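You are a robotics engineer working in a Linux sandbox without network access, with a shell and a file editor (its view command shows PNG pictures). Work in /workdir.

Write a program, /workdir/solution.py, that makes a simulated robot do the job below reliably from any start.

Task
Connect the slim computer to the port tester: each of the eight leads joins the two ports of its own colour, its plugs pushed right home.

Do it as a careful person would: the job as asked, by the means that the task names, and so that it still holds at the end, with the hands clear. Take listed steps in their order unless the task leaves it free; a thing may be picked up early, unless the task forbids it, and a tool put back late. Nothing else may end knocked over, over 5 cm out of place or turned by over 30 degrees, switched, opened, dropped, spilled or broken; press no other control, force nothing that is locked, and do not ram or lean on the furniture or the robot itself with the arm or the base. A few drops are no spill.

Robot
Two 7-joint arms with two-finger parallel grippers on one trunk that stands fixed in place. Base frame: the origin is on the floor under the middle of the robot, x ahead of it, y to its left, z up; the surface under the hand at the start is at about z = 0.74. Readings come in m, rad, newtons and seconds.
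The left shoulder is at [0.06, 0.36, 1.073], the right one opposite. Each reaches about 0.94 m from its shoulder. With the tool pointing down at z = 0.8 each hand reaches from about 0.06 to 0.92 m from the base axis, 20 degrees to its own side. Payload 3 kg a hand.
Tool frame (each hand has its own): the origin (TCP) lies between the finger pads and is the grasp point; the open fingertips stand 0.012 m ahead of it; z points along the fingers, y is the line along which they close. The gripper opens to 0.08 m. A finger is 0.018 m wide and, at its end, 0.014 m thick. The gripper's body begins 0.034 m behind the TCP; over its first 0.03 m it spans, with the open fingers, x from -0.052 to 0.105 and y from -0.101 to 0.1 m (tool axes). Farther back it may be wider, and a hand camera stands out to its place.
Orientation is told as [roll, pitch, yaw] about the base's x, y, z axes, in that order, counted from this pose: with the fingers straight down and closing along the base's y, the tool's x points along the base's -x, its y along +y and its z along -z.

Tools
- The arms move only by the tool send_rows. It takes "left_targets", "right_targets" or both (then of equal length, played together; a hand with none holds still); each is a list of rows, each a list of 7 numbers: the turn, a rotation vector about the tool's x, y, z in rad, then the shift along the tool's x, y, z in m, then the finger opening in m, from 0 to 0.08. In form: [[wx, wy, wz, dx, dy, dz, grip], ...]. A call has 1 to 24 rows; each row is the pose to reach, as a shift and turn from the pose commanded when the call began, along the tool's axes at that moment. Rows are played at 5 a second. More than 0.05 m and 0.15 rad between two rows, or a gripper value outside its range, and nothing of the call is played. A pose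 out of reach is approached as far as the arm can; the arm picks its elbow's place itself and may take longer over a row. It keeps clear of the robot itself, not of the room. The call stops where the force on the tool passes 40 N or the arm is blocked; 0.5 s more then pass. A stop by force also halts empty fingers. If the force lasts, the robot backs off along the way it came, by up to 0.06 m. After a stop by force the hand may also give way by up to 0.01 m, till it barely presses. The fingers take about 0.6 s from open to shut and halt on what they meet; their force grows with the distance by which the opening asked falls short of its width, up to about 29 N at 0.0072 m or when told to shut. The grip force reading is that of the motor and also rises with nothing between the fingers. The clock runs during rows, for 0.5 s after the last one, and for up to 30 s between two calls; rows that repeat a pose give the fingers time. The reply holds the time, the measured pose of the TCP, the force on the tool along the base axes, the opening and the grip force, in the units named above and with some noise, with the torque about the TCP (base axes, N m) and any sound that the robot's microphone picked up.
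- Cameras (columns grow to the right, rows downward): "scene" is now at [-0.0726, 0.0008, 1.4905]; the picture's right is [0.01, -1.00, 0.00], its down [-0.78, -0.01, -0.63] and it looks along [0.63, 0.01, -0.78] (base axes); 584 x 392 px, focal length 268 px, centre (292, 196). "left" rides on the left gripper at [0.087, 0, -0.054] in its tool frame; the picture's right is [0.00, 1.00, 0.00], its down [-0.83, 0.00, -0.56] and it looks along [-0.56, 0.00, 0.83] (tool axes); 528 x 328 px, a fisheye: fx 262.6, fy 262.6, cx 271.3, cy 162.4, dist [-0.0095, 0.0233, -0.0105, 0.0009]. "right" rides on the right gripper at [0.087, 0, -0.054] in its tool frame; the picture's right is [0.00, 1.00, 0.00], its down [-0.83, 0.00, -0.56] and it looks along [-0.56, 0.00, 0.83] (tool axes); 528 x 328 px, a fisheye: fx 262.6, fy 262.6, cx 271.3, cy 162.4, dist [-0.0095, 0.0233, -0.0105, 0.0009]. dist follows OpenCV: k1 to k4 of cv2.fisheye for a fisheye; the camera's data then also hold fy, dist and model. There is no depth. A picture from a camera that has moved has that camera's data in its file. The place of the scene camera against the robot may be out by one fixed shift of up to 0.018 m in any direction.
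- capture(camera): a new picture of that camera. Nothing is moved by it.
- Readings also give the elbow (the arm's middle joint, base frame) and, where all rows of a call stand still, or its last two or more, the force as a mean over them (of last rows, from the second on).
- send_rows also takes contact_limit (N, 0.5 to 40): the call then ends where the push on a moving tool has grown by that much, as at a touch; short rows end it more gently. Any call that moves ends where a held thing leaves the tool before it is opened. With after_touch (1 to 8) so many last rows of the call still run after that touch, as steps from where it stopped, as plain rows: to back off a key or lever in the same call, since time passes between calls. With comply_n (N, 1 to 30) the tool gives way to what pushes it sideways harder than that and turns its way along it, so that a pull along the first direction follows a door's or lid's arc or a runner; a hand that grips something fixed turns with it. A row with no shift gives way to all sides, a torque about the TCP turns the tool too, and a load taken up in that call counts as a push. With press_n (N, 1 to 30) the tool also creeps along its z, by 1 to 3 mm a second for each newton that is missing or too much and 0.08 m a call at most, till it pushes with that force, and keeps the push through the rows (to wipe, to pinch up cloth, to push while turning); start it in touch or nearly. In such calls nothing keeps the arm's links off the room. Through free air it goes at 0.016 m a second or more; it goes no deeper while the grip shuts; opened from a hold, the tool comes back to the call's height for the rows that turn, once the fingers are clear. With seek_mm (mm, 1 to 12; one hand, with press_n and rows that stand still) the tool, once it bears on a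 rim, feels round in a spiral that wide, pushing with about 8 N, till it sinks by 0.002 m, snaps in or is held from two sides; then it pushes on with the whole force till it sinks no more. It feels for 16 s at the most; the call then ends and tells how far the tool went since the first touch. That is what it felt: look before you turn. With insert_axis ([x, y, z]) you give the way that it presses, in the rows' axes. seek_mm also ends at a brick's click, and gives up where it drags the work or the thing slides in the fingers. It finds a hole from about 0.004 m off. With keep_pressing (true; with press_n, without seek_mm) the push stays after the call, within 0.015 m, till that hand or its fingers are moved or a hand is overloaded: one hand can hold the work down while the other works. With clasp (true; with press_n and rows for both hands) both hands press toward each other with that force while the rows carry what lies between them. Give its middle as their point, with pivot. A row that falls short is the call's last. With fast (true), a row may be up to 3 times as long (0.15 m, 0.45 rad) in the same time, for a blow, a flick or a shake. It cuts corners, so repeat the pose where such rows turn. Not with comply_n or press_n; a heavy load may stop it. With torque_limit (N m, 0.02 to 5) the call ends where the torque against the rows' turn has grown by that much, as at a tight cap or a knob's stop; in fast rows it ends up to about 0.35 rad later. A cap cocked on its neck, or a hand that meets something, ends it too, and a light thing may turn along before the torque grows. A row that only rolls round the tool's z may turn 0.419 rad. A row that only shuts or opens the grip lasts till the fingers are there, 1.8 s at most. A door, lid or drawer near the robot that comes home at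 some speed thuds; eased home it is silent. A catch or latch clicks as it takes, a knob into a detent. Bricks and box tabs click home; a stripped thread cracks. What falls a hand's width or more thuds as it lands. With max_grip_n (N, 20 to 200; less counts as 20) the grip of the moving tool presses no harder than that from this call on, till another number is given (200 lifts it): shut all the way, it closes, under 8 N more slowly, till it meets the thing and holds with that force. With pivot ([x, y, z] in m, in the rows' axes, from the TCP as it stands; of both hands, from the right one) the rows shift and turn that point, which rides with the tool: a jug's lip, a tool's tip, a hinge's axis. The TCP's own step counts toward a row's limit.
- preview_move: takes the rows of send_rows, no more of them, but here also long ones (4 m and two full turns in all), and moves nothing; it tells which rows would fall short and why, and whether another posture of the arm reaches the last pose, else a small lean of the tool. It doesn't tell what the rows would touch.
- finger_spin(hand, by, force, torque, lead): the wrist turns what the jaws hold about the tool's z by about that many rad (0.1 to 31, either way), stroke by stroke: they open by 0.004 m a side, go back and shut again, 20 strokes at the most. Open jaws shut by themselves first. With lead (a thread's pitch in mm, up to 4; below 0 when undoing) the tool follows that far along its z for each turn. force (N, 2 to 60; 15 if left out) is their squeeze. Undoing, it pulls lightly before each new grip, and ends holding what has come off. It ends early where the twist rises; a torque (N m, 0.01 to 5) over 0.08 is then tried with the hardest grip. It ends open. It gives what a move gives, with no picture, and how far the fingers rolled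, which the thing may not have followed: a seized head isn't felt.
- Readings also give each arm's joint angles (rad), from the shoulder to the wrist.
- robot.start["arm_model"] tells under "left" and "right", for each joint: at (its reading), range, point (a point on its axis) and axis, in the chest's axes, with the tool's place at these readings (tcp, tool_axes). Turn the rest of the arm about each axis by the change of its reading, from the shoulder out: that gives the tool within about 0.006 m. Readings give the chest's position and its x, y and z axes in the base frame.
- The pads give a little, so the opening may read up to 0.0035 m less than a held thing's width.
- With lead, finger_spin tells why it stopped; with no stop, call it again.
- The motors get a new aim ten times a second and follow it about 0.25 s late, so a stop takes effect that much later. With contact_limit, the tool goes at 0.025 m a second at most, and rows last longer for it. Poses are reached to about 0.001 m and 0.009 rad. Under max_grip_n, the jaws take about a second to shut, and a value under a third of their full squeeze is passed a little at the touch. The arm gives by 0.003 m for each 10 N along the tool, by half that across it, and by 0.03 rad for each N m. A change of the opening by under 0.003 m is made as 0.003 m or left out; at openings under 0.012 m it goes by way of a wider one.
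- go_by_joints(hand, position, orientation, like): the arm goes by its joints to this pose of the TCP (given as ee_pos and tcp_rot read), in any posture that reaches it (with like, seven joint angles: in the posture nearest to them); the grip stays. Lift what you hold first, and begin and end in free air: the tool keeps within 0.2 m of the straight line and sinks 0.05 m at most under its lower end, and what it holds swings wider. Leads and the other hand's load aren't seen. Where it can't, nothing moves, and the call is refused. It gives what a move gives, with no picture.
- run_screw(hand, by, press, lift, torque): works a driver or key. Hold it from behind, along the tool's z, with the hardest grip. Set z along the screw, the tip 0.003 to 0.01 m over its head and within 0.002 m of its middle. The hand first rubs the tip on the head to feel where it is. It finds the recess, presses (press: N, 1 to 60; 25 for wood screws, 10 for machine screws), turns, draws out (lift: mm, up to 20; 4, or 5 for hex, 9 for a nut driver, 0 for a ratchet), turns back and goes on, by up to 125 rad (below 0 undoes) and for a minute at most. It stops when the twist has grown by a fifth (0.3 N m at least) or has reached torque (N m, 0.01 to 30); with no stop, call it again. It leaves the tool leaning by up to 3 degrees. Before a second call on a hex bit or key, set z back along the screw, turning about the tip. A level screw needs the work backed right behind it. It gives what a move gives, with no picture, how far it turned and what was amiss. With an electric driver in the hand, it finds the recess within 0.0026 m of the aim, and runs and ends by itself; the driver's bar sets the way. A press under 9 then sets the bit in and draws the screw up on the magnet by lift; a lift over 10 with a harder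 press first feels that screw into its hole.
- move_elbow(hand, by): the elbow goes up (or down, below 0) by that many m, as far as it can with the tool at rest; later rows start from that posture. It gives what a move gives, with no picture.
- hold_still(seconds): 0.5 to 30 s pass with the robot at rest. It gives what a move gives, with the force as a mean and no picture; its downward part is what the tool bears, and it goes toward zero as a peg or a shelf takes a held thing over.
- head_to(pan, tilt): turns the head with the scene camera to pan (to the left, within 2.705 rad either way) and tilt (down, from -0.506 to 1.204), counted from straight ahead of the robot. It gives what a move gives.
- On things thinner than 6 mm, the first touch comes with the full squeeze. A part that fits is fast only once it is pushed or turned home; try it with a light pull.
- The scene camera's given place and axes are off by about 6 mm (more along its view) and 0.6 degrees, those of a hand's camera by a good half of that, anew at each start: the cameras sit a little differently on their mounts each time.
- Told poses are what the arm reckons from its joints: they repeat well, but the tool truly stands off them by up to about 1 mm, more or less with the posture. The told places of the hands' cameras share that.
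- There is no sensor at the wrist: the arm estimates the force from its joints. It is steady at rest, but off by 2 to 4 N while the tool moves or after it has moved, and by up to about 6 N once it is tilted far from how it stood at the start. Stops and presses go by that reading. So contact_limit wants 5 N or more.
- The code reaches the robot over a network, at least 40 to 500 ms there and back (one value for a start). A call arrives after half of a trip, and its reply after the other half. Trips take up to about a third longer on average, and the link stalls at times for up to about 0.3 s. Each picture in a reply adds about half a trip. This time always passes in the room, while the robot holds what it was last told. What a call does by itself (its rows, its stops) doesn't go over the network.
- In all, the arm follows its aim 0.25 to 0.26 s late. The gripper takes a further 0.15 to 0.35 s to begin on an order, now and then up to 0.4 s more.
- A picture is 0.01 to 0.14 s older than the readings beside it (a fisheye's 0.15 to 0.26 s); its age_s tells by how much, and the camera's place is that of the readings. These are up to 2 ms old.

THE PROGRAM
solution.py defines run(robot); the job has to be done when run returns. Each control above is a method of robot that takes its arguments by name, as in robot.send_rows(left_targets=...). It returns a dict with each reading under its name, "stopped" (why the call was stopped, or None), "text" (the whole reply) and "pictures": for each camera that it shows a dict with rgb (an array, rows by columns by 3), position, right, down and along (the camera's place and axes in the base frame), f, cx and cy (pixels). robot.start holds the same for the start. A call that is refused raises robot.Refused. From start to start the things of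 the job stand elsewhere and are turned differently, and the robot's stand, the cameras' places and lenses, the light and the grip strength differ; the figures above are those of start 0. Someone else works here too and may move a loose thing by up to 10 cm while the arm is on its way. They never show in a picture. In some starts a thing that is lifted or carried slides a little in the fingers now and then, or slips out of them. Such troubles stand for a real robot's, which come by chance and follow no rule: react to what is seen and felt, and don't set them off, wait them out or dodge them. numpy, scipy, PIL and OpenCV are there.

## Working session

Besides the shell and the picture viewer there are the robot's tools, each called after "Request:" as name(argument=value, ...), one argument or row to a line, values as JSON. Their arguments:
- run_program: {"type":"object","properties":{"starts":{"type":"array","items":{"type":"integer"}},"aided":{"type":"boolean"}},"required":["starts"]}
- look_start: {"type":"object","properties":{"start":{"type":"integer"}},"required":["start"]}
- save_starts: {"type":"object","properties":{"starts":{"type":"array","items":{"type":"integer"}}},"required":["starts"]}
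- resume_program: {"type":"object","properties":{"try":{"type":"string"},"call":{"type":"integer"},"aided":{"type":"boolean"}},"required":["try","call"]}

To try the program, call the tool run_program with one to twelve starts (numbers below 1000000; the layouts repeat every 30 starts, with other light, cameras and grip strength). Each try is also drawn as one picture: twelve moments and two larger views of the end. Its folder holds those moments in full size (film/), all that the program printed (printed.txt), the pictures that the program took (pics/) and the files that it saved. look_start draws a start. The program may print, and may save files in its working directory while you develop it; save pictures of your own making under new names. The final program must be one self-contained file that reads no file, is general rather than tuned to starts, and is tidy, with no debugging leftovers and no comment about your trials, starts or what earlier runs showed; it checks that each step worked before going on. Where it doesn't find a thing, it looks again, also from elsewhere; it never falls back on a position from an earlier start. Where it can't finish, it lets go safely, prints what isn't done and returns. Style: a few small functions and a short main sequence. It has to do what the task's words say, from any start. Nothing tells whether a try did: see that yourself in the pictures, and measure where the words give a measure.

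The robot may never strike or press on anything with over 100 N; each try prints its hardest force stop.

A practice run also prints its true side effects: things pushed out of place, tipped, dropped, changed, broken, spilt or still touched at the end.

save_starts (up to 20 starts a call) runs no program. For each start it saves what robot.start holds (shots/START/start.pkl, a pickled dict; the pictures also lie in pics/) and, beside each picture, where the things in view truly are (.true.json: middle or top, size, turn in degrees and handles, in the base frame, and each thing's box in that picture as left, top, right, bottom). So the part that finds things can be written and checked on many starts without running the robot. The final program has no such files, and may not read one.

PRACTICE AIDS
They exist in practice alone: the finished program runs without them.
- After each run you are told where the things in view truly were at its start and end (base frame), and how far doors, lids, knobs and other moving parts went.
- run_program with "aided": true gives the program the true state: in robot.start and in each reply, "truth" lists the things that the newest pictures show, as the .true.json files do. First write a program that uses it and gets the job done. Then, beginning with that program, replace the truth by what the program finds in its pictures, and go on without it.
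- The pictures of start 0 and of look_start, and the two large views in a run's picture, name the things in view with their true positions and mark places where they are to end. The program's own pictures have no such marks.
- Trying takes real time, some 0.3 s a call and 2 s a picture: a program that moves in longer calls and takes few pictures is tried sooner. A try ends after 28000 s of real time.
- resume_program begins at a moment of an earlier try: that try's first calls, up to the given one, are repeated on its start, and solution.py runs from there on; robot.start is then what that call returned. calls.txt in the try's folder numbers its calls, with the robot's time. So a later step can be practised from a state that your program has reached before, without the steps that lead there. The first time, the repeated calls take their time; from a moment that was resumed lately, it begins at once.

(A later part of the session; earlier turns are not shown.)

```bash
cd /workdir && cat dev/p7_handle.py dev/p8_main.py; cat dev/dbg.py
```

```text
# ---------------------------------------------------------------- handling a plug

Held = namedtuple("Held", "colour frame width square ready")


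def seize(hand, plug, way, play=0.006):
    """Come down on a plug and shut the fingers; tell whether they hold it."""
    hand.grip = way.width + play
    hand.go(hand.above(0.09), raised(way.frame, 0.075))
    if not hand.reach(raised(way.frame, 0.016)):
        return False
    hand.go(way.frame, step=0.003, rest=1, contact_limit=9)
    miss = between(way.frame, hand.tool)
    note("down", np.round(miss * 1000, 1), hand.force, hand.joints)  # dbg
    if np.linalg.norm(miss[:3]) > 0.0025:
        hand.look()  # dbg
        spread(hand)
        hand.look()  # dbg
        return False
    return shut_on(hand, plug, way)


def shut_on(hand, plug, way):
    """Shut the fingers and note how the plug sits in them."""
    kind, frame = KINDS[plug.colour], plug.frame
    if way.width == RELIEF_WIDTH:
        grip_relief(hand)
        frame = frame @ pose(kind.body + FINGER_WIDE / 2 + 0.0005 + local(frame, hand.tool[:3, 3])[0])
    else:
        hand.set_grip(0)
    frame = np.linalg.inv(hand.tool) @ frame
    (x, _, z), (roll, pitch, _) = frame[:3, 3], angles(frame)
    square = -0.0018 < hand.width - way.width < 0.0008
    hand.held = Held(plug.colour, pose(x, 0, z, roll * (way.width == RELIEF_WIDTH and abs(roll) < 0.3), pitch), hand.width, square, square and way.direct)
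    note("took", hand.side, plug.colour, hand.width, np.array([x, z, roll, pitch]), hand.force)  # dbg
    if not square: hand.look()  # dbg
    return holds(hand)


def grip_relief(hand):
    """Shut the fingers on a strain relief, right up against the plug's body, where it is thickest."""
    last = 0
    for _ in range(3):
        hand.set_grip(RELIEF_WIDTH + 0.003)
        hand.go(hand.aim @ pose(0.003), step=0.002, rest=1)
        hand.set_grip(0)
        note("   relief", hand.width)  # dbg
        if hand.width > RELIEF_WIDTH - 0.0005 or hand.width < last + 0.00015:
            break
        last = hand.width


def spread(hand):
    """Draw aside whatever the fingertips have come down on."""
    hand.go(raised(hand.tool, -0.002))
    hand.set_grip(hand.width + 0.04)


def holds(hand):
    return hand.held is not None and hand.width > 0.0045 and abs(hand.width - hand.held.width) < 0.0015


def carrying(hand, frame):
    """The hand's pose that puts the held plug at a frame."""
    return frame @ np.linalg.inv(hand.held.frame)


def let_go(hand):
    """Open the fingers and leave the table; if a lead is caught on them, work it loose."""
    hand.held = None
    for opening in (np.clip(hand.width + 0.006, 0.012, OPEN), 0.04, 0.012, OPEN):
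        hand.set_grip(opening)
        if haul({hand: [hand.above(0.2), parking_spot(hand)]}):
            break
    park(hand)


def put_down(hand, spot):
    """Carry the held plug low over the table, first away from the boxes, and lay it down as near a spot as its lead allows."""
    kind = KINDS[hand.held.colour]
    at = carrying(hand, pose(*spot[:2, 3], TABLE + (kind.height if hand.held.square else kind.width) / 2 + 0.0005, yaw=heading(spot)))
    over = raised(at, 0.055)
    clear = pose(min(over[0, 3], hand.aim[0, 3]), hand.aim[1, 3], over[2, 3], pitch=angles(hand.aim)[1], yaw=heading(hand.aim))
    haul({hand: [clear, over, raised(at, 0.015)]})
    hand.go(raised(hand.aim, at[2, 3] - hand.aim[2, 3]), step=0.004, contact_limit=8)
    hand.lies[hand.held.colour] = level(hand.tool @ hand.held.frame)
    note("put", hand.numbers(at), np.round(between(at, hand.tool) * 1000, 1), hand.width)  # dbg


def rake(hand, way):
    hand.grip = 0.006
    hand.go(hand.above(0.11), raised(way.frame, 0.1))
    if hand.reach(raised(way.frame, 0.02)):
        hand.go(way.frame, step=0.004, rest=1, contact_limit=12)
        note("rake down", np.round(between(way.frame, hand.tool) * 1000, 1), hand.force, round(apart(way.frame, way.end), 3))  # dbg
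        hand.look()  # dbg
        hand.go(raised(way.end, max(hand.tool[2, 3] - way.end[2, 3] - 0.002, 0)), step=0.008, contact_limit=20)
        hand.look()  # dbg
    hand.go(raised(hand.aim, 0.015), step=0.005)


def tug(hand, way, spot):
    """Lift a plug by its cable and lower it onto a spot."""
    hand.grip = 0.018
    if hand.go(hand.above(0.11), raised(way.frame, 0.09), raised(way.frame, 0.03), step=0.03):
        hand.go(way.frame, step=0.003, rest=1, contact_limit=9)
        hand.set_grip(0)
        note("tug", hand.width, np.round(between(way.frame, hand.tool) * 1000, 1), hand.numbers(way.frame), hand.numbers(spot), way.end[0, 3])  # dbg
        hand.look()  # dbg
        lifted, down, height = raised(hand.aim, 0.04), raised(spot @ way.end, 0.03), min(-way.end[0, 3], 0.2)
        halfway = pose(*(lifted + down)[:2, 3] / 2, TABLE + 0.03 + height, yaw=heading(lifted))
        if hand.width > 0.0015:
            haul({hand: [lifted, halfway, raised(down @ pose(0.03), height), down]}, step=0.003)
        hand.look()  # dbg


def ease_back(hand, plan, plugs):
    """If the hand's box stands on a lead, push it back just far enough; tell whether it did."""
    lifted = place(hand.box, SLOTS[[0, -1]])[:, 2].max() - TABLE - PORT_HEIGHT
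    right, left = overlap(hand, plan, plugs)
    length = min(max(right, left, 0) + 0.01, 0.036 - apart(hand.box, hand.first_box))
    note("overlap", hand.side, np.round(np.array([right, left, lifted, length]) * 1000, 1))  # dbg
    if hand.home or hand.tries["box"] >= 3 or length < 0.005 or lifted < 0.0022:
        return False
    touch = level(hand.box) @ pose(0, np.clip(left - right, -0.04, 0.04), 0.016)
    before, after = (touch @ pose(ahead, pitch=-0.5) @ pose(-FINGER_WIDE / 2, 0, FINGER_TIP) for ahead in (-0.01, length + 0.004))
    park(hand.other)
    hand.grip = 0
    hand.go(hand.above(0.15), raised(before, 0.07), before, step=0.025)
    hand.tries["box"] += 1 if hand.go(after, step=0.003, rest=1, contact_limit=33) else 3
    note("shoved", np.round((hand.tool - after)[:3, 3] * 1000, 1), hand.force)  # dbg
    hand.go(before, step=0.015)
    return True


def regrip(hand):
    """The other hand takes the held plug by its nose, which squares it, turns it flat if it is on edge and gives it back."""
    helper, colour = hand.other, hand.held.colour
    kind, meeting = KINDS[colour], hand.middle() @ pose(-0.17, hand.out * 0.12, 0.13, pitch=-0.75, yaw=-hand.out * np.pi / 2)
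    overlap = min(-np.linalg.inv(hand.held.frame)[0, 3] - FINGER_WIDE / 2 - 0.006, 0.014)
    nose = pose(FINGER_TIP - overlap, pitch=np.pi / 2) @ pose(yaw=hand.out * np.pi / 2)
    helper.grip = 0.032
    if not (hand.go(hand.above(0.12), carrying(hand, meeting), step=0.02, rest=2, contact_limit=hand.pull + 6) and holds(hand)):
        return False
    meeting = hand.tool @ hand.held.frame
    if helper.go(meeting @ pose(0.07) @ nose, step=0.03) and helper.reach(meeting @ nose):
        helper.set_grip(0)
        note("regrip", helper.width, hand.width, np.round(between(meeting @ nose, helper.tool) * 1000, 1), helper.force, helper.joints, hand.joints)  # dbg
        helper.look()  # dbg
        if helper.width > kind.height - 0.003:
            hand.set_grip(0.032)
            hand.held = None
            helper.go(helper.aim, rest=2)
            turn = hand.out * np.pi / 2 * (not kind.round and helper.width > (kind.width + kind.height) / 2 - 0.0007)
            helper.go(*(helper.aim @ pose(yaw=yaw) for yaw in np.linspace(0, turn, 14)), rest=2)
            plug = Plug(colour, helper.tool @ np.linalg.inv(nose @ pose(yaw=turn)), 1)
            by_relief = has_wide_neighbour(hand, colour)
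            back = kind.body + FINGER_WIDE / 2 + 0.002 if by_relief else max(kind.body - 0.005, overlap + FINGER_WIDE / 2 + 0.006)
            way = Way("insert", 0, plug.frame @ pose(-back, 0, FINGER_TIP - 0.005), RELIEF_WIDTH if by_relief else kind.width, direct=True)
            hand.reach(way.frame)
            note("regrip2", helper.width, turn, helper.joints)  # dbg
            hand.look()  # dbg
            shut_on(hand, plug, way)
        helper.set_grip(0.032)
    helper.go(helper.aim @ pose(z=0.07), step=0.015)
    park(helper)
    return holds(hand) and hand.held.ready and gather([hand])


def gather(hands):
    """Carry the held plugs together to where they wait in front of their boxes."""
    waits = {hand: carrying(hand, hand.middle() @ pose(-0.13, hand.out * 0.22, 0.09, yaw=hand.out * 0.6)) for hand in hands}
    return haul({hand: [pose(*0.2 * (wait - hand.aim)[:2, 3]) @ hand.above(0.09), wait] for hand, wait in waits.items()})


def check_grip(hand, view):
    """Allow for what the held plug has moved in the fingers; tell whether it is fit to be inserted."""
    held = hand.held
    higher, roll, ragged = front_edge(view, Plug(held.colour, hand.tool @ held.frame, 1))
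    note("   edge", round(higher * 1000, 1), round(roll, 3), round(ragged * 1000, 2))  # dbg
    flat, doubt = not KINDS[held.colour].round, 0.01 if hand.width < 0.007 else 0.025
    if abs(higher) > 0.0035 or flat and ragged > 0.00025:
        return False
    higher, roll = higher - np.clip(higher, -0.0007, 0.0007), roll - np.clip(roll, -doubt, doubt)
    hand.held = held._replace(frame=held.frame @ pose(z=higher, roll=flat * roll))
    return True


def push(hand, home, latched=False):
    """Push the held plug straight in, step by step, and wiggle it if it jams; tell how far it is past home."""
    hand.heard.discard("snap")
    axis, idle, rim = hand.box[:3, 0], hand.force, 0.002 - KINDS[hand.held.colour].tip
    ahead = depth = (hand.aim - home)[:3, 3] @ axis
    jams = 0
    for _ in range(20):
        force, gain = (idle - hand.force) @ axis, (hand.tool - home)[:3, 3] @ axis - depth
        depth, jams = depth + gain, jams + 1 if force > 16.5 and gain < 0.0005 else 0
        note("   push", np.round(ahead * 1000, 1), np.round((hand.tool - home)[:3, 3] @ hand.box[:3, :3] * 1000, 1), np.round(hand.force @ hand.box[:3, :3], 1), hand.width, jams)  # dbg
        if depth > 0.0035 or jams == 3 or force > (12 if latched or "snap" in hand.heard else 11 if depth < rim else 30):
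            break
        if jams:
            hand.go(*(pose(*hand.box[:3, 1:3] @ (np.cos(t), 1.5 * np.sin(t)) * 0.0012) @ hand.aim for t in np.arange(9) * np.pi / 4), hand.aim)
        step = np.clip((20 - force) / 2800, 0, 0.002)
        ahead += step
        if not hand.go(raised(pose(*ahead * axis) @ home, SAG * max(force + 1400 * step, 0)), rest=1):
            break
    hand.go(hand.tool, rest=1)
    return depth


def feel_way_in(hand):
    """Try the port's middle and then round it; tell whether the plug snapped home."""
    colour = hand.held.colour
    for offset in ((0, 0), (0, 0.0015), (0, -0.0015), (0.0015, 0), (-0.0015, 0)):
        port = hand.port(colour) @ pose(0, *offset)
        if not hand.reach(carrying(hand, port @ pose(-KINDS[colour].tip - 0.002))) or not holds(hand):
            break
        depth = push(hand, carrying(hand, port))
        note("pushed", hand.side, colour, offset, round(depth * 1000, 1), hand.heard)  # dbg
        if "snap" in hand.heard or depth > 0:
            return "snap" in hand.heard
        hand.look()  # dbg
    return False


def release(hand):
    """Open the fingers no wider than the neighbouring plugs allow, and slip them off upward."""
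    hand.set_grip(max(hand.width + 0.0031, 0.016 if hand.width < 0.007 else 0.012) if hand.held else hand.grip)
    hand.held = None
    hand.go(raised(hand.aim, 0.024), step=0.004)
    note("   off", hand.force)  # dbg


def plug_in(hand):
    """Put the held plug into its port, let go of it and park; if it will not snap home, go back to wait."""
    colour = hand.held.colour
    tip = KINDS[colour].tip
    hover = raised(carrying(hand, hand.port(colour) @ pose(-0.025)), 0.065)
    if haul({hand: [hover]}) and hand.go(hover, rest=1) and holds(hand):
        view = hand.look()
        if follow_box(hand, view) and check_grip(hand, view):
            if haul({hand: [carrying(hand, hand.port(colour) @ pose(-tip - 0.008))]}) and feel_way_in(hand):
                hand.home.add(colour)
                release(hand)
                park(hand)
                return True
            hand.go(pose(*-(tip + 0.012) * hand.box[:3, 0]) @ hand.aim, step=0.005)
    gather([hand])
    return False


def press_home(hand, colour, gap):
    """Take a plug that has crept out of its port by its strain relief and push it back; tell whether it was there."""
    plug = Plug(colour, hand.port(colour) @ pose(-gap), 1)
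    way = Way("insert", 0, plug.frame @ pose(-0.04, 0, FINGER_TIP - 0.006), RELIEF_WIDTH)
    hand.grip = 0.016
    hand.go(hand.above(0.12), raised(way.frame, 0.07), raised(way.frame, 0.02), step=0.02)
    note("PRESS", hand.side, colour, gap)  # dbg
    if hand.go(way.frame, step=0.003, rest=1, contact_limit=9) and shut_on(hand, plug, way):
        push(hand, carrying(hand, hand.port(colour)), latched=gap < 0.004)
    there = hand.width > 0.002
    release(hand)
    return there
# ---------------------------------------------------------------- the job

End = namedtuple("End", "hand plug way")


def loose_plugs(hands, plan, plugs, colour):
    """Each hand's loose plug of a lead. One that isn't seen is taken to be where its cable goes out of sight."""
    free = [hand for hand in hands if colour not in hand.home]
    likely = sorted((plug for plug in plugs if free and plug.colour == colour),
                    key=lambda plug: -plug.score - 0.7 * min(cable_of(plan, plug)[1].max(), 0.45))
    seen = sorted(likely[:len(free)], key=lambda plug: -plug.frame[1, 3])
    if len(seen) < len(free) and seen and local(hands[0].middle(), seen[0].frame[:3, 3])[1] < 0:
        free.reverse()
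    found = dict(zip(free, seen))
    for hand in free:
        if hand not in found:
            points, along = trace(plan, colour, hand.other.lead_end(colour))
            found[hand] = Plug(colour, pose(*points[along.argmax()], yaw=heading(hand.box) + hand.out * np.pi / 2) @ pose(0.04), 0)
        hand.lies[colour] = found[hand].frame
    return found


def loose_ends(hands, plan, plugs):
    """The loose plugs that a hand can get at, each with the best way."""
    for colour in COLOURS:
        found = loose_plugs(hands, plan, plugs, colour)
        cramped = len(found) == 2 and apart(*(plug.frame for plug in found.values())) < 0.42
        for hand, plug in found.items():
            ways = [*grasps(hand, plan, plug), *rakes(hand, plan, plug)] if plug.score else []
            way = cheapest(hand, plug, [*ways, *tugs(hand, plan, plug)], cramped)
            note("  end", colour, hand.side, round(plug.score, 2), np.round([*local(hand.middle(), plug.frame[:3, 3])[:2], heading(plug.frame)], 3), *((way.deed, round(way.cost, 2)) if way else ["NO WAY"]))  # dbg
            if way:
                yield End(hand, plug, way)


def job_cost(job, ends):
    """First a lead that is half in, then whatever frees a plug from the boxes, then the easy and near leads."""
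    hand, plug, way = job[0]
    ahead, aside, _ = local(hand.middle(), [end.plug.frame[:3, 3] for end in job]).T
    cost = max(end.way.cost + 4 * max(1.1 - end.plug.score, 0) for end in job) - 4 * abs(aside).mean() - 3 * ahead.max()
    cost -= 8 * (plug.colour in hand.other.home) + 4 * beside_box(hand, plug) + 1.2 * (ahead.max() > -0.145)
    if way.deed != "insert":
        return cost - 5 * (ahead.max() > -0.125)
    return cost + 0.7 * any(end.plug.colour != plug.colour and local(hand.middle(), end.plug.frame[:3, 3])[0] > -0.145
                            and end.hand.out * local(end.hand.port(plug.colour), end.plug.frame[:3, 3])[1] < 0.07 for end in ends)


def next_job(hands, plan, plugs):
    """The ends to take next: all the loose ends of one lead, or one end that has to be freed first."""
    ends = list(loose_ends(hands, plan, plugs))
    jobs = [[end] for end in ends if end.way.deed != "insert"]
    for colour in COLOURS:
        ready = [end for end in ends if end.plug.colour == colour and end.way.deed == "insert"]
        if ready and len(ready) == sum(colour not in hand.home for hand in hands):
            jobs.append(sorted(ready, key=lambda end: -end.way.cost))
    return min(jobs, key=lambda job: job_cost(job, ends), default=None)


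def take_up(end, plan):
    """Look closely at a plug and lift it, or draw it into the open; tell whether it is held to be inserted."""
    hand, plug, way = end
    note("JOB", hand.side, plug.colour, way.deed, round(way.cost, 2))  # dbg
    if way.deed != "tug":
        plug, near = examine(hand, plug)
        doubts = hand.tries[end.plug.colour, "look"]
        unsure = plug is None or plug.score < 0.65 - 0.04 * doubts
        hand.tries[end.plug.colour, "look"] += unsure
        if plug is None or unsure and not doubts:
            way = None
        else:
            way = cheapest(hand, plug, [*grasps(hand, near, plug), *rakes(hand, plan, plug)], way.deed != "insert" or unsure)
        note("WAY", way and (way.deed, round(way.cost, 2), way.width, np.round(between(level(plug.frame), way.frame)[[0, 2, 4]], 4)))  # dbg
    attempts = sum(hand.tries[end.plug.colour, deed] for deed in ("insert", "move", "tug"))
    hand.pull = min(TAUT + 1.5 * attempts, 2 * TAUT) if hand.home or hand.other.home else 3 * TAUT
    hand.tries.update((end.plug.colour, deed) for deed in ([way.deed] if way else ["insert", "move", "rake"]))
    if way and way.deed == "rake":
        rake(hand, way)
    elif way and way.deed == "tug":
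        tug(hand, way, free_spot(hand, plan, plug.colour))
    elif way and seize(hand, plug, way):
        return haul({hand: [raised(hand.aim, 0.03)]}) and holds(hand) and way.deed == "insert"
    return False


def lay_aside(hand, plan):
    if holds(hand):
        put_down(hand, free_spot(hand, plan, hand.held.colour))
    let_go(hand)


def do_job(job, plan):
    """Take the ends and plug them in; one that will not go in is gripped anew with the help of the other hand."""
    hands = [end.hand for end in job]
    park(hands[0].other)
    taken = all(take_up(end, plan) for end in job) and gather(hands)
    if taken:
        hands = [hand for hand in hands if not (holds(hand) and hand.held.ready and plug_in(hand))]
    for hand in hands:
        helped = taken and not hand.other.held
        if not (helped and any(holds(hand) and regrip(hand) and plug_in(hand) for _ in range(2))):
            lay_aside(hand, plan)


def inspect(hand):
    """Look at each plug that was put in and push back those that have crept out; tell whether all were right home."""
    park(hand.other)
    gaps = {colour: look_at_port(hand, colour) for colour in hand.order if colour in hand.home}
    faults = [colour for colour, gap in gaps.items() if gap is None or gap > 0.0011 and hand.tries[colour, "press"] < 2]
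    for colour in faults:
        hand.tries[colour, "press"] += 1
        if gaps[colour] is None or not press_home(hand, colour, gaps[colour]):
            hand.home.remove(colour)
    hand.heard.clear()
    return not faults


def advance(hands):
    """Look, and do one step of the job; tell whether there may be more to do."""
    plan, plugs = survey(hands)
    if any(ease_back(hand, plan, plugs) for hand in hands):
        return True
    job = next_job(hands, plan, plugs)
    if job is None or any("pop" in hand.heard for hand in hands):
        intact = all([inspect(hand) for hand in hands])
        return job is not None or not intact
    do_job(job, plan)
    checkpoint(hands)  # dbg
    return True


def find_box(hand):
    if not any(study_box(hand, look) for look in box_looks(hand)):
        raise Stuck(f"No box with eight coloured ports is seen on the {hand.side}.")
    park(hand)


def run(robot):
    hands = left, right = Hand(robot, "left"), Hand(robot, "right")
    left.other, right.other = right, left
    try:
        park(*hands)
        for hand in hands:
            if not resumed(hands):  # dbg
                find_box(hand)
        find_edge(hands)
        for _ in range(LIMIT):
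            if not advance(hands):
                break
    except (Stuck, robot.Refused) as trouble:
        print("Stopped:", trouble)
        for hand in hands:
            hand.set_grip(max(hand.width, 0.03))
    park(*hands)
    for hand in hands:
        missing = [colour for colour in COLOURS if colour not in hand.home]
        if missing:
            print(f"Not plugged in on the {hand.side}:", ", ".join(missing))


# ---- development wrapper
import pickle as _pk, time as _tm, traceback as _tb
np.set_printoptions(precision=4, suppress=True, linewidth=170)
_LOG = open("log.txt", "w")
_PICS = {}
_STATE = {"calls": 0, "t": 0.0, "last": {}}
_print = print
def note(*a):
    _print(f"[{_STATE['calls']} t={_STATE['t']:.0f} p{len(_PICS)}]", *a, file=_LOG, flush=True)
class _Spy:
    def __init__(s, r): s._r = r; s.start = r.start; s.Refused = r.Refused; _STATE["last"] = r.start
    def __getattr__(s, name):
        f = getattr(s._r, name)
        def call(**kw):
            rep = f(**kw); _STATE["calls"] += 1
            if name == "capture":
                c = kw["camera"]; p = dict(rep["pictures"][c]); l = _STATE["last"]
                if c != "scene": p.update(tcp=l[c + "_ee_pos"], rot=l[c + "_tcp_rot"], w=l[c + "_width"])
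                p["truth"] = rep.get("truth"); p["side"] = c
                _PICS[f"{len(_PICS)}"] = p
            elif "time" in rep and "left_ee_pos" in rep:
                _STATE["t"] = rep["time"]; _STATE["last"] = rep
                odd = [l for l in rep["text"].split("\n") if l and not l.startswith(("left_", "right_", "time", "chest", "head", "truth", "left j", "right j", "stops so"))]
                if odd: note("   reply:", " | ".join(odd)[:400])
            return rep
        return call
_run = run
def run(robot):
    try: _run(_Spy(robot))
    except Exception: _print(_tb.format_exc()[-1500:])
    finally: _pk.dump(_PICS, open("pics.pkl", "wb"))
print = note
def dump_plan(plan, plugs):
    im = np.uint8(np.clip(plan.rgb / plan.sum, 0, 255)).copy()
    tints = np.array([k.tint for k in KINDS.values()]); tints[0] = (0, 1.4, 1.4)
    im2 = np.uint8(np.clip(plan.like @ tints * 170, 0, 255))
    im = np.ascontiguousarray(im[::-1, ::-1]); im2 = np.ascontiguousarray(im2[::-1, ::-1])
    for p in plugs:
        kd = KINDS[p.colour]
        uv = np.array(im.shape[1::-1]) - 1 - plan.cells(place(p.frame, [(0, kd.width / 2, 0), (-kd.body, kd.width / 2, 0), (-kd.body, -kd.width / 2, 0), (0, -kd.width / 2, 0), (kd.tip, 0, 0)]))
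        cv2.polylines(im2, [np.int32(uv * 8)], True, (255, 255, 255), 1, cv2.LINE_AA, 3)
        cv2.putText(im2, f"{p.colour[:3]}{p.score:.2f}", tuple(np.int32(uv[0] + (-20, -12))), 0, .4, (255, 255, 255), 1)
    tag = "s" if plan.step > 0.0009 else "e"
    cv2.imwrite(f"{tag}{len(_PICS):03d}.jpg", np.hstack([im, im2])[..., ::-1], [1, 92])
def snap_scene(hand):
    if SCENES: hand.robot.capture(camera="scene")
def checkpoint(hands):
    note("CHECKPOINT", _STATE["calls"], [(h.mount.round(6).tolist(), h.numbers(h.box).round(6).tolist(), h.order, sorted(h.home)) for h in hands])
def resumed(hands):
    if not RESUME: return False
    for h, (m, b, o, home) in zip(hands, RESUME):
        h.mount, h.box, h.order, h.home = np.array(m), pose(*b), o, set(home); h.first_box = h.box
    return True
```

```bash
cd /workdir && ls; ls tries 2>/dev/null | tail -20; cat dev/j.sh; cat dev/x7.py; ls dev
```

```text
__pycache__
dev
old
pics
runs
shots
solution.py
start0
tmp
#!/bin/bash
cd /workdir; python3 dev/jobs.py "$@" | grep -v -E "^ +[0-9]+ (table|overlap)" | sed -E 's/stopped in row /stop/g; s/ \((left|right) hand\)//g; s/: the force on the tool changed by as m[a-z ]*/ soft/g; s/: the force on the tool passed its l[a-z ]*/ HARD/g; s/hand out of reach[^>]*/far/g; s/: the held thing left the t[^>]*/ LOST/g; s/^( +[0-9]+ (left|right) [0-9.]+ [a-z]+) \[[^]]*\]/\1/' | cut -c1-${W:-250}


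LIMIT, SCENES, RESUME = 50, False, None
_check, _drops = check_grip, Counter()


def check_grip(hand, view):
    colour = hand.held.colour
    case = len(hand.home), colour in hand.other.home
    if case in ((2, True), (4, False), (5, True), (7, True)) and not _drops[case]:
        _drops[case] += 1
        hand.set_grip(0.04)
        hand.set_grip(0)
        note("DROPPED", hand.side, colour, case)
        return False
    return _check(hand, view)


_release = release


def release(hand):
    if hand.held and not hand.tries[hand.held.colour, "press"] and hand.width > 0.007 and len(hand.home) in ((2, 7) if hand.out > 0 else (4, 8)):
        out = 0.005 if len(hand.home) in (2, 8) else 0.0075
        before = hand.tool
        hand.go(pose(*-out * hand.box[:3, 0]) @ hand.aim, step=0.002, rest=2)
        note("CREEP", hand.side, hand.held.colour, out, round(apart(before, hand.tool) * 1000, 1), hand.force)
        hand.go(hand.tool, rest=1)
    _release(hand)
arm.py
base.py
dbg.py
e1.py
e2.py
e3.py
e4.py
e5.py
e6.py
e7.py
e8.py
e9.py
ecommon.py
ed.py
exp.py
hov.py
j.sh
jobs.py
lg.sh
mk.sh
motion.py
mplans.py
off.py
p1_core.py
p2_box.py
p3_plug.py
p4_hand.py
p5_look.py
p6_ways.py
p7_handle.py
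p8_main.py
plans.py
res.sh
seatlib.py
seats.py
sheet.py
t_box.py
t_cal.py
t_edge.py
t_fit.py
t_front.py
t_gap.py
t_held.py
t_home.py
t_hue.py
t_insp.py
t_lay.py
t_order.py
t_plan.py
t_plugs.py
t_spot.py
t_strip.py
t_study.py
t_survey.py
t_top.py
v0.py
x1.py
x2.py
x3.py
x4.py
x5.py
x6.py
x7.py
xres.sh
zoom.py
```

```bash
cd /workdir; ls runs | tail -8; ls runs/039*; cat dev/jobs.py | head -60
```

```text
038_start160
038_start161
039_start100
039_start101
039_start120
039_start125
039_start126
039_start127
runs/039_start100:
calls.txt
e024.jpg
e031.jpg
e038.jpg
e050.jpg
e053.jpg
e063.jpg
e072.jpg
e078.jpg
e085.jpg
e106.jpg
e138.jpg
e150.jpg
e162.jpg
e174.jpg
e196.jpg
e198.jpg
e210.jpg
e212.jpg
e224.jpg
e230.jpg
e232.jpg
e244.jpg
e256.jpg
e258.jpg
e280.jpg
e291.jpg
e303.jpg
e305.jpg
e317.jpg
e329.jpg
e339.jpg
e341.jpg
e352.jpg
e354.jpg
e366.jpg
e376.jpg
e387.jpg
e389.jpg
e411.jpg
e422.jpg
e436.jpg
e457.jpg
e469.jpg
e489.jpg
e499.jpg
e502.jpg
e531.jpg
e542.jpg
film
film.png
log.txt
pics
pics.pkl
printed.txt
s022.jpg
s029.jpg
s036.jpg
s044.jpg
s048.jpg
s061.jpg
s070.jpg
s076.jpg
s083.jpg
s089.jpg
s095.jpg
s100.jpg
s104.jpg
s112.jpg
s116.jpg
s122.jpg
s126.jpg
s132.jpg
s136.jpg
s144.jpg
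s148.jpg
s156.jpg
s160.jpg
s168.jpg
s172.jpg
s180.jpg
s184.jpg
s190.jpg
s194.jpg
s204.jpg
s208.jpg
s218.jpg
s222.jpg
s228.jpg
s238.jpg
s242.jpg
s250.jpg
s254.jpg
s264.jpg
s268.jpg
s274.jpg
s278.jpg
s285.jpg
s289.jpg
s297.jpg
s301.jpg
s311.jpg
s315.jpg
s323.jpg
s327.jpg
s333.jpg
s337.jpg
s346.jpg
s350.jpg
s360.jpg
s364.jpg
s370.jpg
s374.jpg
s381.jpg
s385.jpg
s395.jpg
s399.jpg
s405.jpg
s409.jpg
s416.jpg
s420.jpg
s430.jpg
s434.jpg
s441.jpg
s445.jpg
s451.jpg
s455.jpg
s463.jpg
s467.jpg
s473.jpg
s477.jpg
s483.jpg
s487.jpg
s493.jpg
s497.jpg
s515.jpg
s519.jpg
s525.jpg
s529.jpg
s536.jpg
s540.jpg
s550.jpg
s554.jpg
s560.jpg
s564.jpg
solution.py

runs/039_start101:
calls.txt
e024.jpg
e030.jpg
e036.jpg
e043.jpg
e050.jpg
e058.jpg
e066.jpg
e068.jpg
e076.jpg
e078.jpg
e086.jpg
e088.jpg
e110.jpg
e112.jpg
e152.jpg
e158.jpg
e164.jpg
e170.jpg
e196.jpg
e206.jpg
e218.jpg
e230.jpg
e242.jpg
e254.jpg
e266.jpg
e277.jpg
e288.jpg
e309.jpg
e320.jpg
e332.jpg
e334.jpg
e357.jpg
e369.jpg
e380.jpg
e399.jpg
e410.jpg
e412.jpg
e434.jpg
e445.jpg
e447.jpg
e465.jpg
e467.jpg
e491.jpg
e493.jpg
e523.jpg
e533.jpg
e545.jpg
e557.jpg
e567.jpg
film
film.png
log.txt
pics
pics.pkl
printed.txt
s022.jpg
s028.jpg
s034.jpg
s041.jpg
s048.jpg
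s056.jpg
s064.jpg
s074.jpg
s084.jpg
s094.jpg
s098.jpg
s104.jpg
s108.jpg
s118.jpg
s122.jpg
s129.jpg
s133.jpg
s139.jpg
s150.jpg
s156.jpg
s162.jpg
s168.jpg
s180.jpg
s184.jpg
s190.jpg
s194.jpg
s200.jpg
s204.jpg
s212.jpg
s216.jpg
s224.jpg
s228.jpg
s236.jpg
s240.jpg
s248.jpg
s252.jpg
s260.jpg
s264.jpg
s271.jpg
s275.jpg
s282.jpg
s286.jpg
s293.jpg
s297.jpg
s303.jpg
s307.jpg
s314.jpg
s318.jpg
s326.jpg
s330.jpg
s340.jpg
s344.jpg
s351.jpg
s355.jpg
s363.jpg
s367.jpg
s374.jpg
s378.jpg
s393.jpg
s397.jpg
s404.jpg
s408.jpg
s418.jpg
s422.jpg
s428.jpg
s432.jpg
s439.jpg
s443.jpg
s453.jpg
s457.jpg
s463.jpg
s489.jpg
s507.jpg
s511.jpg
s517.jpg
s521.jpg
s527.jpg
s531.jpg
s539.jpg
s543.jpg
s551.jpg
s555.jpg
s561.jpg
s565.jpg
solution.py

runs/039_start120:
calls.txt
e024.jpg
e030.jpg
e038.jpg
e044.jpg
e046.jpg
e054.jpg
e056.jpg
e064.jpg
e066.jpg
e080.jpg
e086.jpg
e092.jpg
e099.jpg
e101.jpg
e125.jpg
e127.jpg
e173.jpg
e183.jpg
e195.jpg
e205.jpg
e212.jpg
e220.jpg
e228.jpg
e230.jpg
e239.jpg
e241.jpg
e267.jpg
e278.jpg
e288.jpg
e298.jpg
e300.jpg
e334.jpg
e340.jpg
e348.jpg
e354.jpg
e360.jpg
e362.jpg
e368.jpg
e370.jpg
e382.jpg
e389.jpg
e391.jpg
e399.jpg
e407.jpg
e409.jpg
e417.jpg
e419.jpg
e437.jpg
e449.jpg
e461.jpg
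e473.jpg
e485.jpg
e497.jpg
e509.jpg
film
film.png
log.txt
pics
pics.pkl
printed.txt
s022.jpg
s028.jpg
s036.jpg
s042.jpg
s052.jpg
s062.jpg
s072.jpg
s078.jpg
s084.jpg
s090.jpg
s097.jpg
s107.jpg
s119.jpg
s123.jpg
s133.jpg
s137.jpg
s144.jpg
s151.jpg
s155.jpg
s167.jpg
s171.jpg
s177.jpg
s181.jpg
s189.jpg
s193.jpg
s199.jpg
s203.jpg
s210.jpg
s218.jpg
s226.jpg
s237.jpg
s255.jpg
s259.jpg
s265.jpg
s272.jpg
s276.jpg
s282.jpg
s286.jpg
s296.jpg
s306.jpg
s310.jpg
s328.jpg
s332.jpg
s338.jpg
s346.jpg
s352.jpg
s358.jpg
s366.jpg
s374.jpg
s380.jpg
s387.jpg
s397.jpg
s405.jpg
s415.jpg
s425.jpg
s431.jpg
s435.jpg
s443.jpg
s447.jpg
s455.jpg
s459.jpg
s467.jpg
s471.jpg
s479.jpg
s483.jpg
s491.jpg
s495.jpg
s503.jpg
s507.jpg
solution.py

runs/039_start125:
calls.txt
e024.jpg
e030.jpg
e042.jpg
e048.jpg
e056.jpg
e064.jpg
e066.jpg
e074.jpg
e084.jpg
e094.jpg
e096.jpg
e108.jpg
e110.jpg
e118.jpg
e126.jpg
e137.jpg
e148.jpg
e158.jpg
e164.jpg
e166.jpg
e190.jpg
e200.jpg
e210.jpg
e220.jpg
e240.jpg
e242.jpg
e270.jpg
e311.jpg
e325.jpg
e327.jpg
e335.jpg
e337.jpg
e360.jpg
e367.jpg
e374.jpg
e381.jpg
e412.jpg
e422.jpg
e440.jpg
e442.jpg
e477.jpg
e489.jpg
e499.jpg
e509.jpg
film
film.png
log.txt
pics
pics.pkl
printed.txt
s022.jpg
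s028.jpg
s036.jpg
s040.jpg
s046.jpg
s054.jpg
s062.jpg
s072.jpg
s078.jpg
s082.jpg
s088.jpg
s092.jpg
s102.jpg
s106.jpg
s116.jpg
s124.jpg
s131.jpg
s135.jpg
s142.jpg
s146.jpg
s152.jpg
s156.jpg
s162.jpg
s172.jpg
s184.jpg
s188.jpg
s194.jpg
s198.jpg
s204.jpg
s208.jpg
s214.jpg
s218.jpg
s224.jpg
s228.jpg
s234.jpg
s238.jpg
s248.jpg
s252.jpg
s258.jpg
s262.jpg
s268.jpg
s283.jpg
s290.jpg
s303.jpg
s309.jpg
s317.jpg
s323.jpg
s333.jpg
s343.jpg
s350.jpg
s358.jpg
s365.jpg
s372.jpg
s379.jpg
s386.jpg
s390.jpg
s406.jpg
s410.jpg
s416.jpg
s420.jpg
s428.jpg
s432.jpg
s438.jpg
s448.jpg
s454.jpg
s471.jpg
s475.jpg
s483.jpg
s487.jpg
s493.jpg
s497.jpg
s503.jpg
s507.jpg
solution.py

runs/039_start126:
calls.txt
e024.jpg
e032.jpg
e040.jpg
e042.jpg
e050.jpg
e052.jpg
e060.jpg
e068.jpg
e070.jpg
e078.jpg
e095.jpg
e102.jpg
e109.jpg
e119.jpg
e129.jpg
e135.jpg
e137.jpg
e145.jpg
e147.jpg
e159.jpg
e171.jpg
e183.jpg
e195.jpg
e218.jpg
e228.jpg
e239.jpg
e241.jpg
e313.jpg
e315.jpg
e327.jpg
e347.jpg
e357.jpg
e368.jpg
e389.jpg
e420.jpg
e430.jpg
e432.jpg
e445.jpg
e447.jpg
e461.jpg
e473.jpg
e485.jpg
e496.jpg
e508.jpg
e529.jpg
e531.jpg
e541.jpg
e543.jpg
film
film.png
log.txt
pics
pics.pkl
printed.txt
s022.jpg
s030.jpg
s038.jpg
s048.jpg
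s058.jpg
s066.jpg
s076.jpg
s082.jpg
s089.jpg
s093.jpg
s100.jpg
s107.jpg
s117.jpg
s123.jpg
s127.jpg
s133.jpg
s143.jpg
s153.jpg
s157.jpg
s165.jpg
s169.jpg
s177.jpg
s181.jpg
s189.jpg
s193.jpg
s201.jpg
s205.jpg
s212.jpg
s216.jpg
s222.jpg
s226.jpg
s233.jpg
s237.jpg
s247.jpg
s251.jpg
s257.jpg
s261.jpg
s267.jpg
s271.jpg
s277.jpg
s281.jpg
s287.jpg
s291.jpg
s297.jpg
s301.jpg
s307.jpg
s311.jpg
s321.jpg
s325.jpg
s331.jpg
s335.jpg
s341.jpg
s345.jpg
s351.jpg
s355.jpg
s362.jpg
s366.jpg
s373.jpg
s377.jpg
s383.jpg
s387.jpg
s393.jpg
s397.jpg
s404.jpg
s408.jpg
s414.jpg
s418.jpg
s424.jpg
s428.jpg
s439.jpg
s443.jpg
s455.jpg
s459.jpg
s467.jpg
s471.jpg
s479.jpg
s483.jpg
s490.jpg
s494.jpg
s502.jpg
s506.jpg
s513.jpg
s517.jpg
s523.jpg
s527.jpg
s535.jpg
s539.jpg
solution.py

runs/039_start127:
calls.txt
e024.jpg
e031.jpg
e039.jpg
e041.jpg
e049.jpg
e051.jpg
e059.jpg
e061.jpg
e069.jpg
e077.jpg
e085.jpg
e100.jpg
e107.jpg
e109.jpg
e117.jpg
e119.jpg
e131.jpg
e139.jpg
e153.jpg
e160.jpg
e162.jpg
e177.jpg
e185.jpg
e192.jpg
e194.jpg
e202.jpg
e204.jpg
e214.jpg
e220.jpg
e227.jpg
e234.jpg
e241.jpg
e248.jpg
e255.jpg
e287.jpg
e294.jpg
e308.jpg
e316.jpg
e323.jpg
e391.jpg
e401.jpg
e445.jpg
e456.jpg
e477.jpg
e489.jpg
film
film.png
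log.txt
pics
pics.pkl
printed.txt
s022.jpg
s029.jpg
s037.jpg
s047.jpg
s057.jpg
s067.jpg
s075.jpg
s083.jpg
s091.jpg
s098.jpg
s105.jpg
s115.jpg
s125.jpg
s129.jpg
s137.jpg
s145.jpg
s151.jpg
s158.jpg
s168.jpg
s175.jpg
s183.jpg
s190.jpg
s200.jpg
s212.jpg
s218.jpg
s225.jpg
s232.jpg
s239.jpg
s246.jpg
s253.jpg
s260.jpg
s266.jpg
s285.jpg
s292.jpg
s300.jpg
s306.jpg
s314.jpg
s321.jpg
s332.jpg
s336.jpg
s355.jpg
s359.jpg
s365.jpg
s369.jpg
s375.jpg
s379.jpg
s385.jpg
s389.jpg
s395.jpg
s399.jpg
s407.jpg
s411.jpg
s419.jpg
s423.jpg
s439.jpg
s443.jpg
s450.jpg
s454.jpg
s461.jpg
s465.jpg
s471.jpg
s475.jpg
s483.jpg
s487.jpg
solution.py
import sys,re
# one line per job
for run in sys.argv[1:]:
    print('==',run); cur=''
    for l in open(f'/workdir/runs/{run}/log.txt'):
        m=re.match(r'\[(\d+) t=\d+ p(\d+)\] (.*)',l)
        if not m: continue
        c,p,t=m.groups(); t=re.sub(r'np.float64\(([^)]*)\)',r'\1',re.sub(r' +',' ',t)).strip().replace('[ ','[').replace(' ]',']')
        if t.startswith('JOB'):
            if cur: print(cur)
            w=t.split(); cur=f'{c} p{p} {w[1][0].upper()}{w[2][:3]} {w[3]} {w[4]}:'
        elif t.startswith('fit'):
            w=t.split(); cur+=f' fit{w[2]}'; ro=float(re.findall(r'-?[\d.]+',t.split('[')[2])[0]); cur+=f' roll{ro:.1f}' if abs(ro)>.15 else ''
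            e=[float(x) for x in re.findall(r'-?[\d.]+',t[t.rindex('['):])]
            if max(e)>2.2: cur+=f' up{e}'
        elif t.startswith('WAY'):
            m=re.match(r"WAY \('(\w+)', (?:np.float64\()?([-\d.]+)\)?, ([\d.]+), array\(\[(.*)\]",t)
            if m:
                v=[float(x) for x in m[4].split(',')]; cur+=f' {m[1]}({m[2]} b{-v[0]*1000:.0f}'+(f' p{v[2]:.2f}' if abs(v[2])>.01 else '')+')'
            elif 'rake' in t: cur+=' rake'
            else: cur+=' NOWAY'
        elif t.startswith('down') or t.startswith('rake down'):
            z=float(re.findall(r'-?[\d.]+',t)[2]); cur+=f' dn{z}' if abs(z)>1 else ''
            if t.startswith('rake'): cur+=' len'+t.split()[-1]
        elif t.startswith('took'): cur+=f' w{float(t.split()[3])*1000:.1f}'
        elif t.startswith('pushed'):
            w=t.replace(', ',',').split(); cur+=f' {"OK" if "snap" in t else "x"}{w[4]}'
        elif t.startswith('push '):
            if t.endswith(' 1') and not cur.endswith('~'): cur+=' ~'
        elif t.startswith('put'): cur+=' put'
        elif t.startswith('relief'): cur+=f' r{float(t.split()[1])*1000:.1f}'
        elif t.startswith('edge'): cur+=' e'+'/'.join(t.split()[1:3])+('!' if float(t.split()[3])>.25 else '')
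        elif t.startswith(('regrip','tug')): cur+=' '+' '.join(t.split()[:2])
        elif t.startswith('reply'):
            if 'heard: snap' not in t or '|' in t: cur+=' <'+re.sub(r'the commanded pose.*','',t[7:]).replace('heard: ','')[:70]+'>'
        elif t.startswith('box'):
            v=[float(x) for x in re.findall(r'-?[\d.]+',t[t.index('['):t.index(']')])]
            if max(map(abs,v[:3]))>1.5 or abs(v[5])>15 or int(t.split()[2])<90: cur+=f' BOX{t.split()[1][0]}{t.split()[2]}{[v[0],v[1],v[2],v[5]]}'
        elif t.startswith('end') :
            if 'NO WAY' in t: cur+=' noway:'+t.split()[2][0].upper()+t.split()[1][:3]
        elif t.startswith('TAUT'): cur+=' TAUT'
        elif t.startswith('body'): cur+=f' [{t}]' if .05<float(t.split()[2])<.6 else ''
        elif t.startswith('seat'): cur+=f' [{t}]' if t.split()[3]=='None' or float(t.split()[3])>.9 else ''
        elif t.startswith(('CHECK','joints')) or t.startswith('shows') and float(t.split()[3])>.8: pass
        elif t.startswith('overlap') and int(c)>50 and float(re.findall(r'-?[\d.]+',t)[2])<1.5: pass
        elif t.startswith('off'):
            v=[abs(float(x)) for x in re.findall(r'-?[\d.]+',t)]; cur+=' '+t if max(v)>4 else ''
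        else:
            if cur: print(cur); cur=''
            print('  ',c,t[:150])
    if cur: print(cur)
```

```bash
cd /workdir && W=210 dev/j.sh 039_start101 | grep -v -E "OK[-0-9.]+$" | head -90
```

```text
== 039_start101
   20 left 5.7 blaredbluwhiyelgrepinora [0.6945 0.1657 0.782 -0.0032 0.0022 0.1523] 0.16 [1. 1. 1. 0.6 1. 1. 1. 1.]
   39 right 5.1 blublayelredpinwhioragre [0.7079 -0.1306 0.7828 -0.005 -0.0003 -0.0404] 0.21 [1. 1. 1. 1. 1. 0.5 1. 1.]
50 p22 Rgre move 1.53: fit0.82 move(1.59 b14 p0.50) w9.1 put
72 p28 Lgre move 1.45: fit0.83 move(1.48 b1 p0.17) w8.9 put
95 p34 Lblu move 2.69: fit0.88 move(2.69 b16) <stop7 soft> dn1.7 w15.1 put
119 p41 Rblu rake 1.8: fit0.85 move(1.63 b19) w15.4 put
144 p48 Rora rake 3.8: fit0.81 rake len0.092
167 p56 Rblu rake 1.8: fit0.88 rake len0.044
188 p64 Lyel insert 0.71: fit0.88 insert(0.71 b37) r6.0 w6.0
256 p74 Lblu insert 1.0: fit0.89 insert(0.71 b39) r6.0 w6.0
322 p84 Lbla insert 0.0: fit0.86 insert(0.0 b25) w11.0
   367 DROPPED right black (2, True)
386 p98 Rbla tug 3.0: tug 0.0 noway:Rbla
408 p108 Lred insert 0.21: fit0.9 insert(0.21 b39) r6.0 w6.0
480 p122 Rbla tug 5.82: <stop12 soft> tug 0.0029 <stop12 soft> TAUT
506 p133 Rbla tug 9.54: tug 0.0029 <pop> <thud> BOXl108[-28.4, -36.1, -0.0, 306.9] [body black 0.36]
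554 p150 Lora move 1.2: fit0.83 move(1.2 b21) w9.1 <stop4 soft> put
577 p156 Lgre move 2.0: fit0.82 move(2.0 b21) w8.6 put
600 p162 Lora move 2.0: fit0.84 up[-0.1, 2.8] move(2.17 b21) w8.9 put
621 p168 Rbla insert 0.8: fit0.83 insert(0.8 b25) w10.8 e2.5/-0.166 x3.5 regrip 0.0 e2.4/-0.052 x4.6 regrip 0.0 e0.3/0.072 x4.5 <stop12 soft> TAUT <stop6 soft> put
726 p184 Lora tug 2.66: tug 0.0031
751 p194 Rbla move 1.2: fit0.17 up[3.8, 5.9] NOWAY
771 p204 Rbla move 2.0: fit0.15 up[3.7, 6.5] move(2.0 b25) <stop7 soft> dn4.5
801 p216 Rbla insert 2.4: fit0.15 up[3.9, 7.9] move(3.63 b25) <stop7 soft> dn3.5
831 p228 Rbla insert 2.4: fit0.22 up[4.2, 6.7] move(5.84 b25) <stop7 soft> dn4.4
861 p240 Rbla insert 2.4: fit0.21 up[3.7, 4.6] move(8.55 b25) <stop5 soft> dn10.2
891 p252 Rbla insert 2.4: fit0.72 up[0.2, 10.1] insert(2.4 b24) dn2.3
920 p264 Rbla insert 3.2: fit0.76 up[1.4, 12.9] insert(4.01 b23) w0.0
947 p275 Rbla insert 4.0: fit0.73 up[0.6, 10.0] insert(4.0 b24) w0.0
974 p286 Rbla insert 4.8: fit0.75 up[0.2, 11.4] insert(5.61 b23) dn1.1 w3.1
1001 p297 Lora tug 3.54: tug 0.0029 <thud>
1026 p307 Rbla insert 5.6: fit0.75 up[0.9, 6.4] insert(5.6 b25) dn1.8 w3.6
1052 p318 Rbla insert 6.4: fit0.76 insert(6.4 b25) dn3.2
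1080 p330 Lgre insert 0.71: fit0.82 insert(0.06 b25) w8.9
1090 p332 Rgre insert 0.0: fit0.81 insert(0.0 b21) w8.9
   1105 DROPPED left green (4, False)
   1125 CREEP right green 0.0075 6.7 [4. -2.5 -3.]
1145 p344 Lgre tug 7.54: <stop11 soft> tug 0.0029 <stop3 LOST> TAUT
1174 p355 Lgre rake 1.92: fit0.8 up[4.4, 10.6] rake dn1.2 len0.037 <stop3 HARD>
1203 p367 Lgre insert 1.8: fit0.8 up[0.2, 6.0] insert(1.28 b14) w8.9 e0.5/0.046 OK3.7 BOXl117[1.7, -2.8, 1.0, 18.6]
1248 p378 Rbla insert 7.2: fit0.67 insert(7.2 b25) dn1.1 w10.8 e-1.2/-0.009 x4.2 regrip 0.012 regrip2 0.012 w10.8 e3.2/-0.04 ~ x-3.4 ~ x4.6 regrip 0.0108 regrip2 0.0108 w10.8 e2.7/-0.118 ~ x-1.7 x3.6 <stop4 sof
1450 p408 Lpin insert 1.0: fit0.81 insert(1.0 b21) w8.6
   1497 DROPPED right pink (5, True)
1515 p422 Rpin tug 2.82: tug 0.0029
1595 p443 Lwhi insert 1.21: fit0.83 insert(1.21 b39) r6.0 w6.0
1666 p457 Lora tug 5.49: tug 0.0029
1687 p463 Rora insert 1.91: fit0.82 insert(1.0 b21) dn1.3 w8.9
1697 p465 Lora insert 0.0: fit0.84 insert(0.0 b21) w8.9 e4.6/0.017 BOXl138[0.6, 0.6, -2.1, -1.8] e-2.8/-0.02 x-15.1 x-14.6 x-15.7 x-14.1 x-16.0 put regrip 0.0091 regrip2 0.0091 w8.9 e-1.2/-0.023 x-15.9 x-15.2 x
1848 p489 Lora insert 0.8: fit0.83 insert(0.8 b21) w8.9
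   1926 CREEP right orange 0.005 2.0 [8.1 0.4 -4.8]
 regrip 0.0091 regrip2 0.0091 w8.9 <thud>
   1953 DROPPED left orange (7, True)
1970 p511 Lora tug 8.5: tug 0.0031 BOXl68[6.8, 6.8, 1.7, 19.3] BOXr111[-79.8, 57.9, -0.1, -603.2]
2000 p521 Lora insert 4.63: NOWAY
2021 p531 Lora insert 3.52: fit0.31 up[1.7, 2.6] move(6.84 b21) <stop7 soft> dn4.4 BOXl76[0.0, 0.3, 0.5, 1.1]
2051 p543 Lora insert 3.49: fit0.16 up[4.4, 3.3] move(9.55 b21) <stop7 soft> dn3.8
2080 p555 Lora insert 3.87: NOWAY BOXl68[0.0, 0.4, 0.6, -2.9]
2101 p565 Lora insert 6.2: NOWAY
   2110 Not plugged in on the left: orange
```

```bash
cd /workdir && cat dev/mplans.py | head -30; python3 dev/mplans.py 0.8 2 039_start101:s184 s194 e196 e206 e254 e266
```

```text
import sys,cv2,numpy as np
# RUN:key ... ; colour half of survey plans, cropped
f=float(sys.argv[1]); n=int(sys.argv[2]); ims=[]
for a in sys.argv[3:]:
    if ':' in a: run,k=a.split(':')
    else: k=a
    im=cv2.imread(f'runs/{run}/s{int(k):03d}.jpg'); im=im[60:470,90:im.shape[1]//2-90]
    im=cv2.resize(im,None,fx=f,fy=f,interpolation=cv2.INTER_AREA); cv2.putText(im,f'{run[-3:]}:{k}',(5,20),0,.6,(0,255,255),2); ims.append(im)
while len(ims)%n: ims.append(ims[0]*0)
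cv2.imwrite('tmp/a.png',np.vstack([np.hstack(ims[i:i+n]) for i in range(0,len(ims),n)]))Traceback (most recent call last):
  File "/workdir/dev/mplans.py", line 7, in <module>
    im=cv2.imread(f'runs/{run}/s{int(k):03d}.jpg'); im=im[60:470,90:im.shape[1]//2-90]
                                 ~~~^^^
ValueError: invalid literal for int() with base 10: 's184'
```

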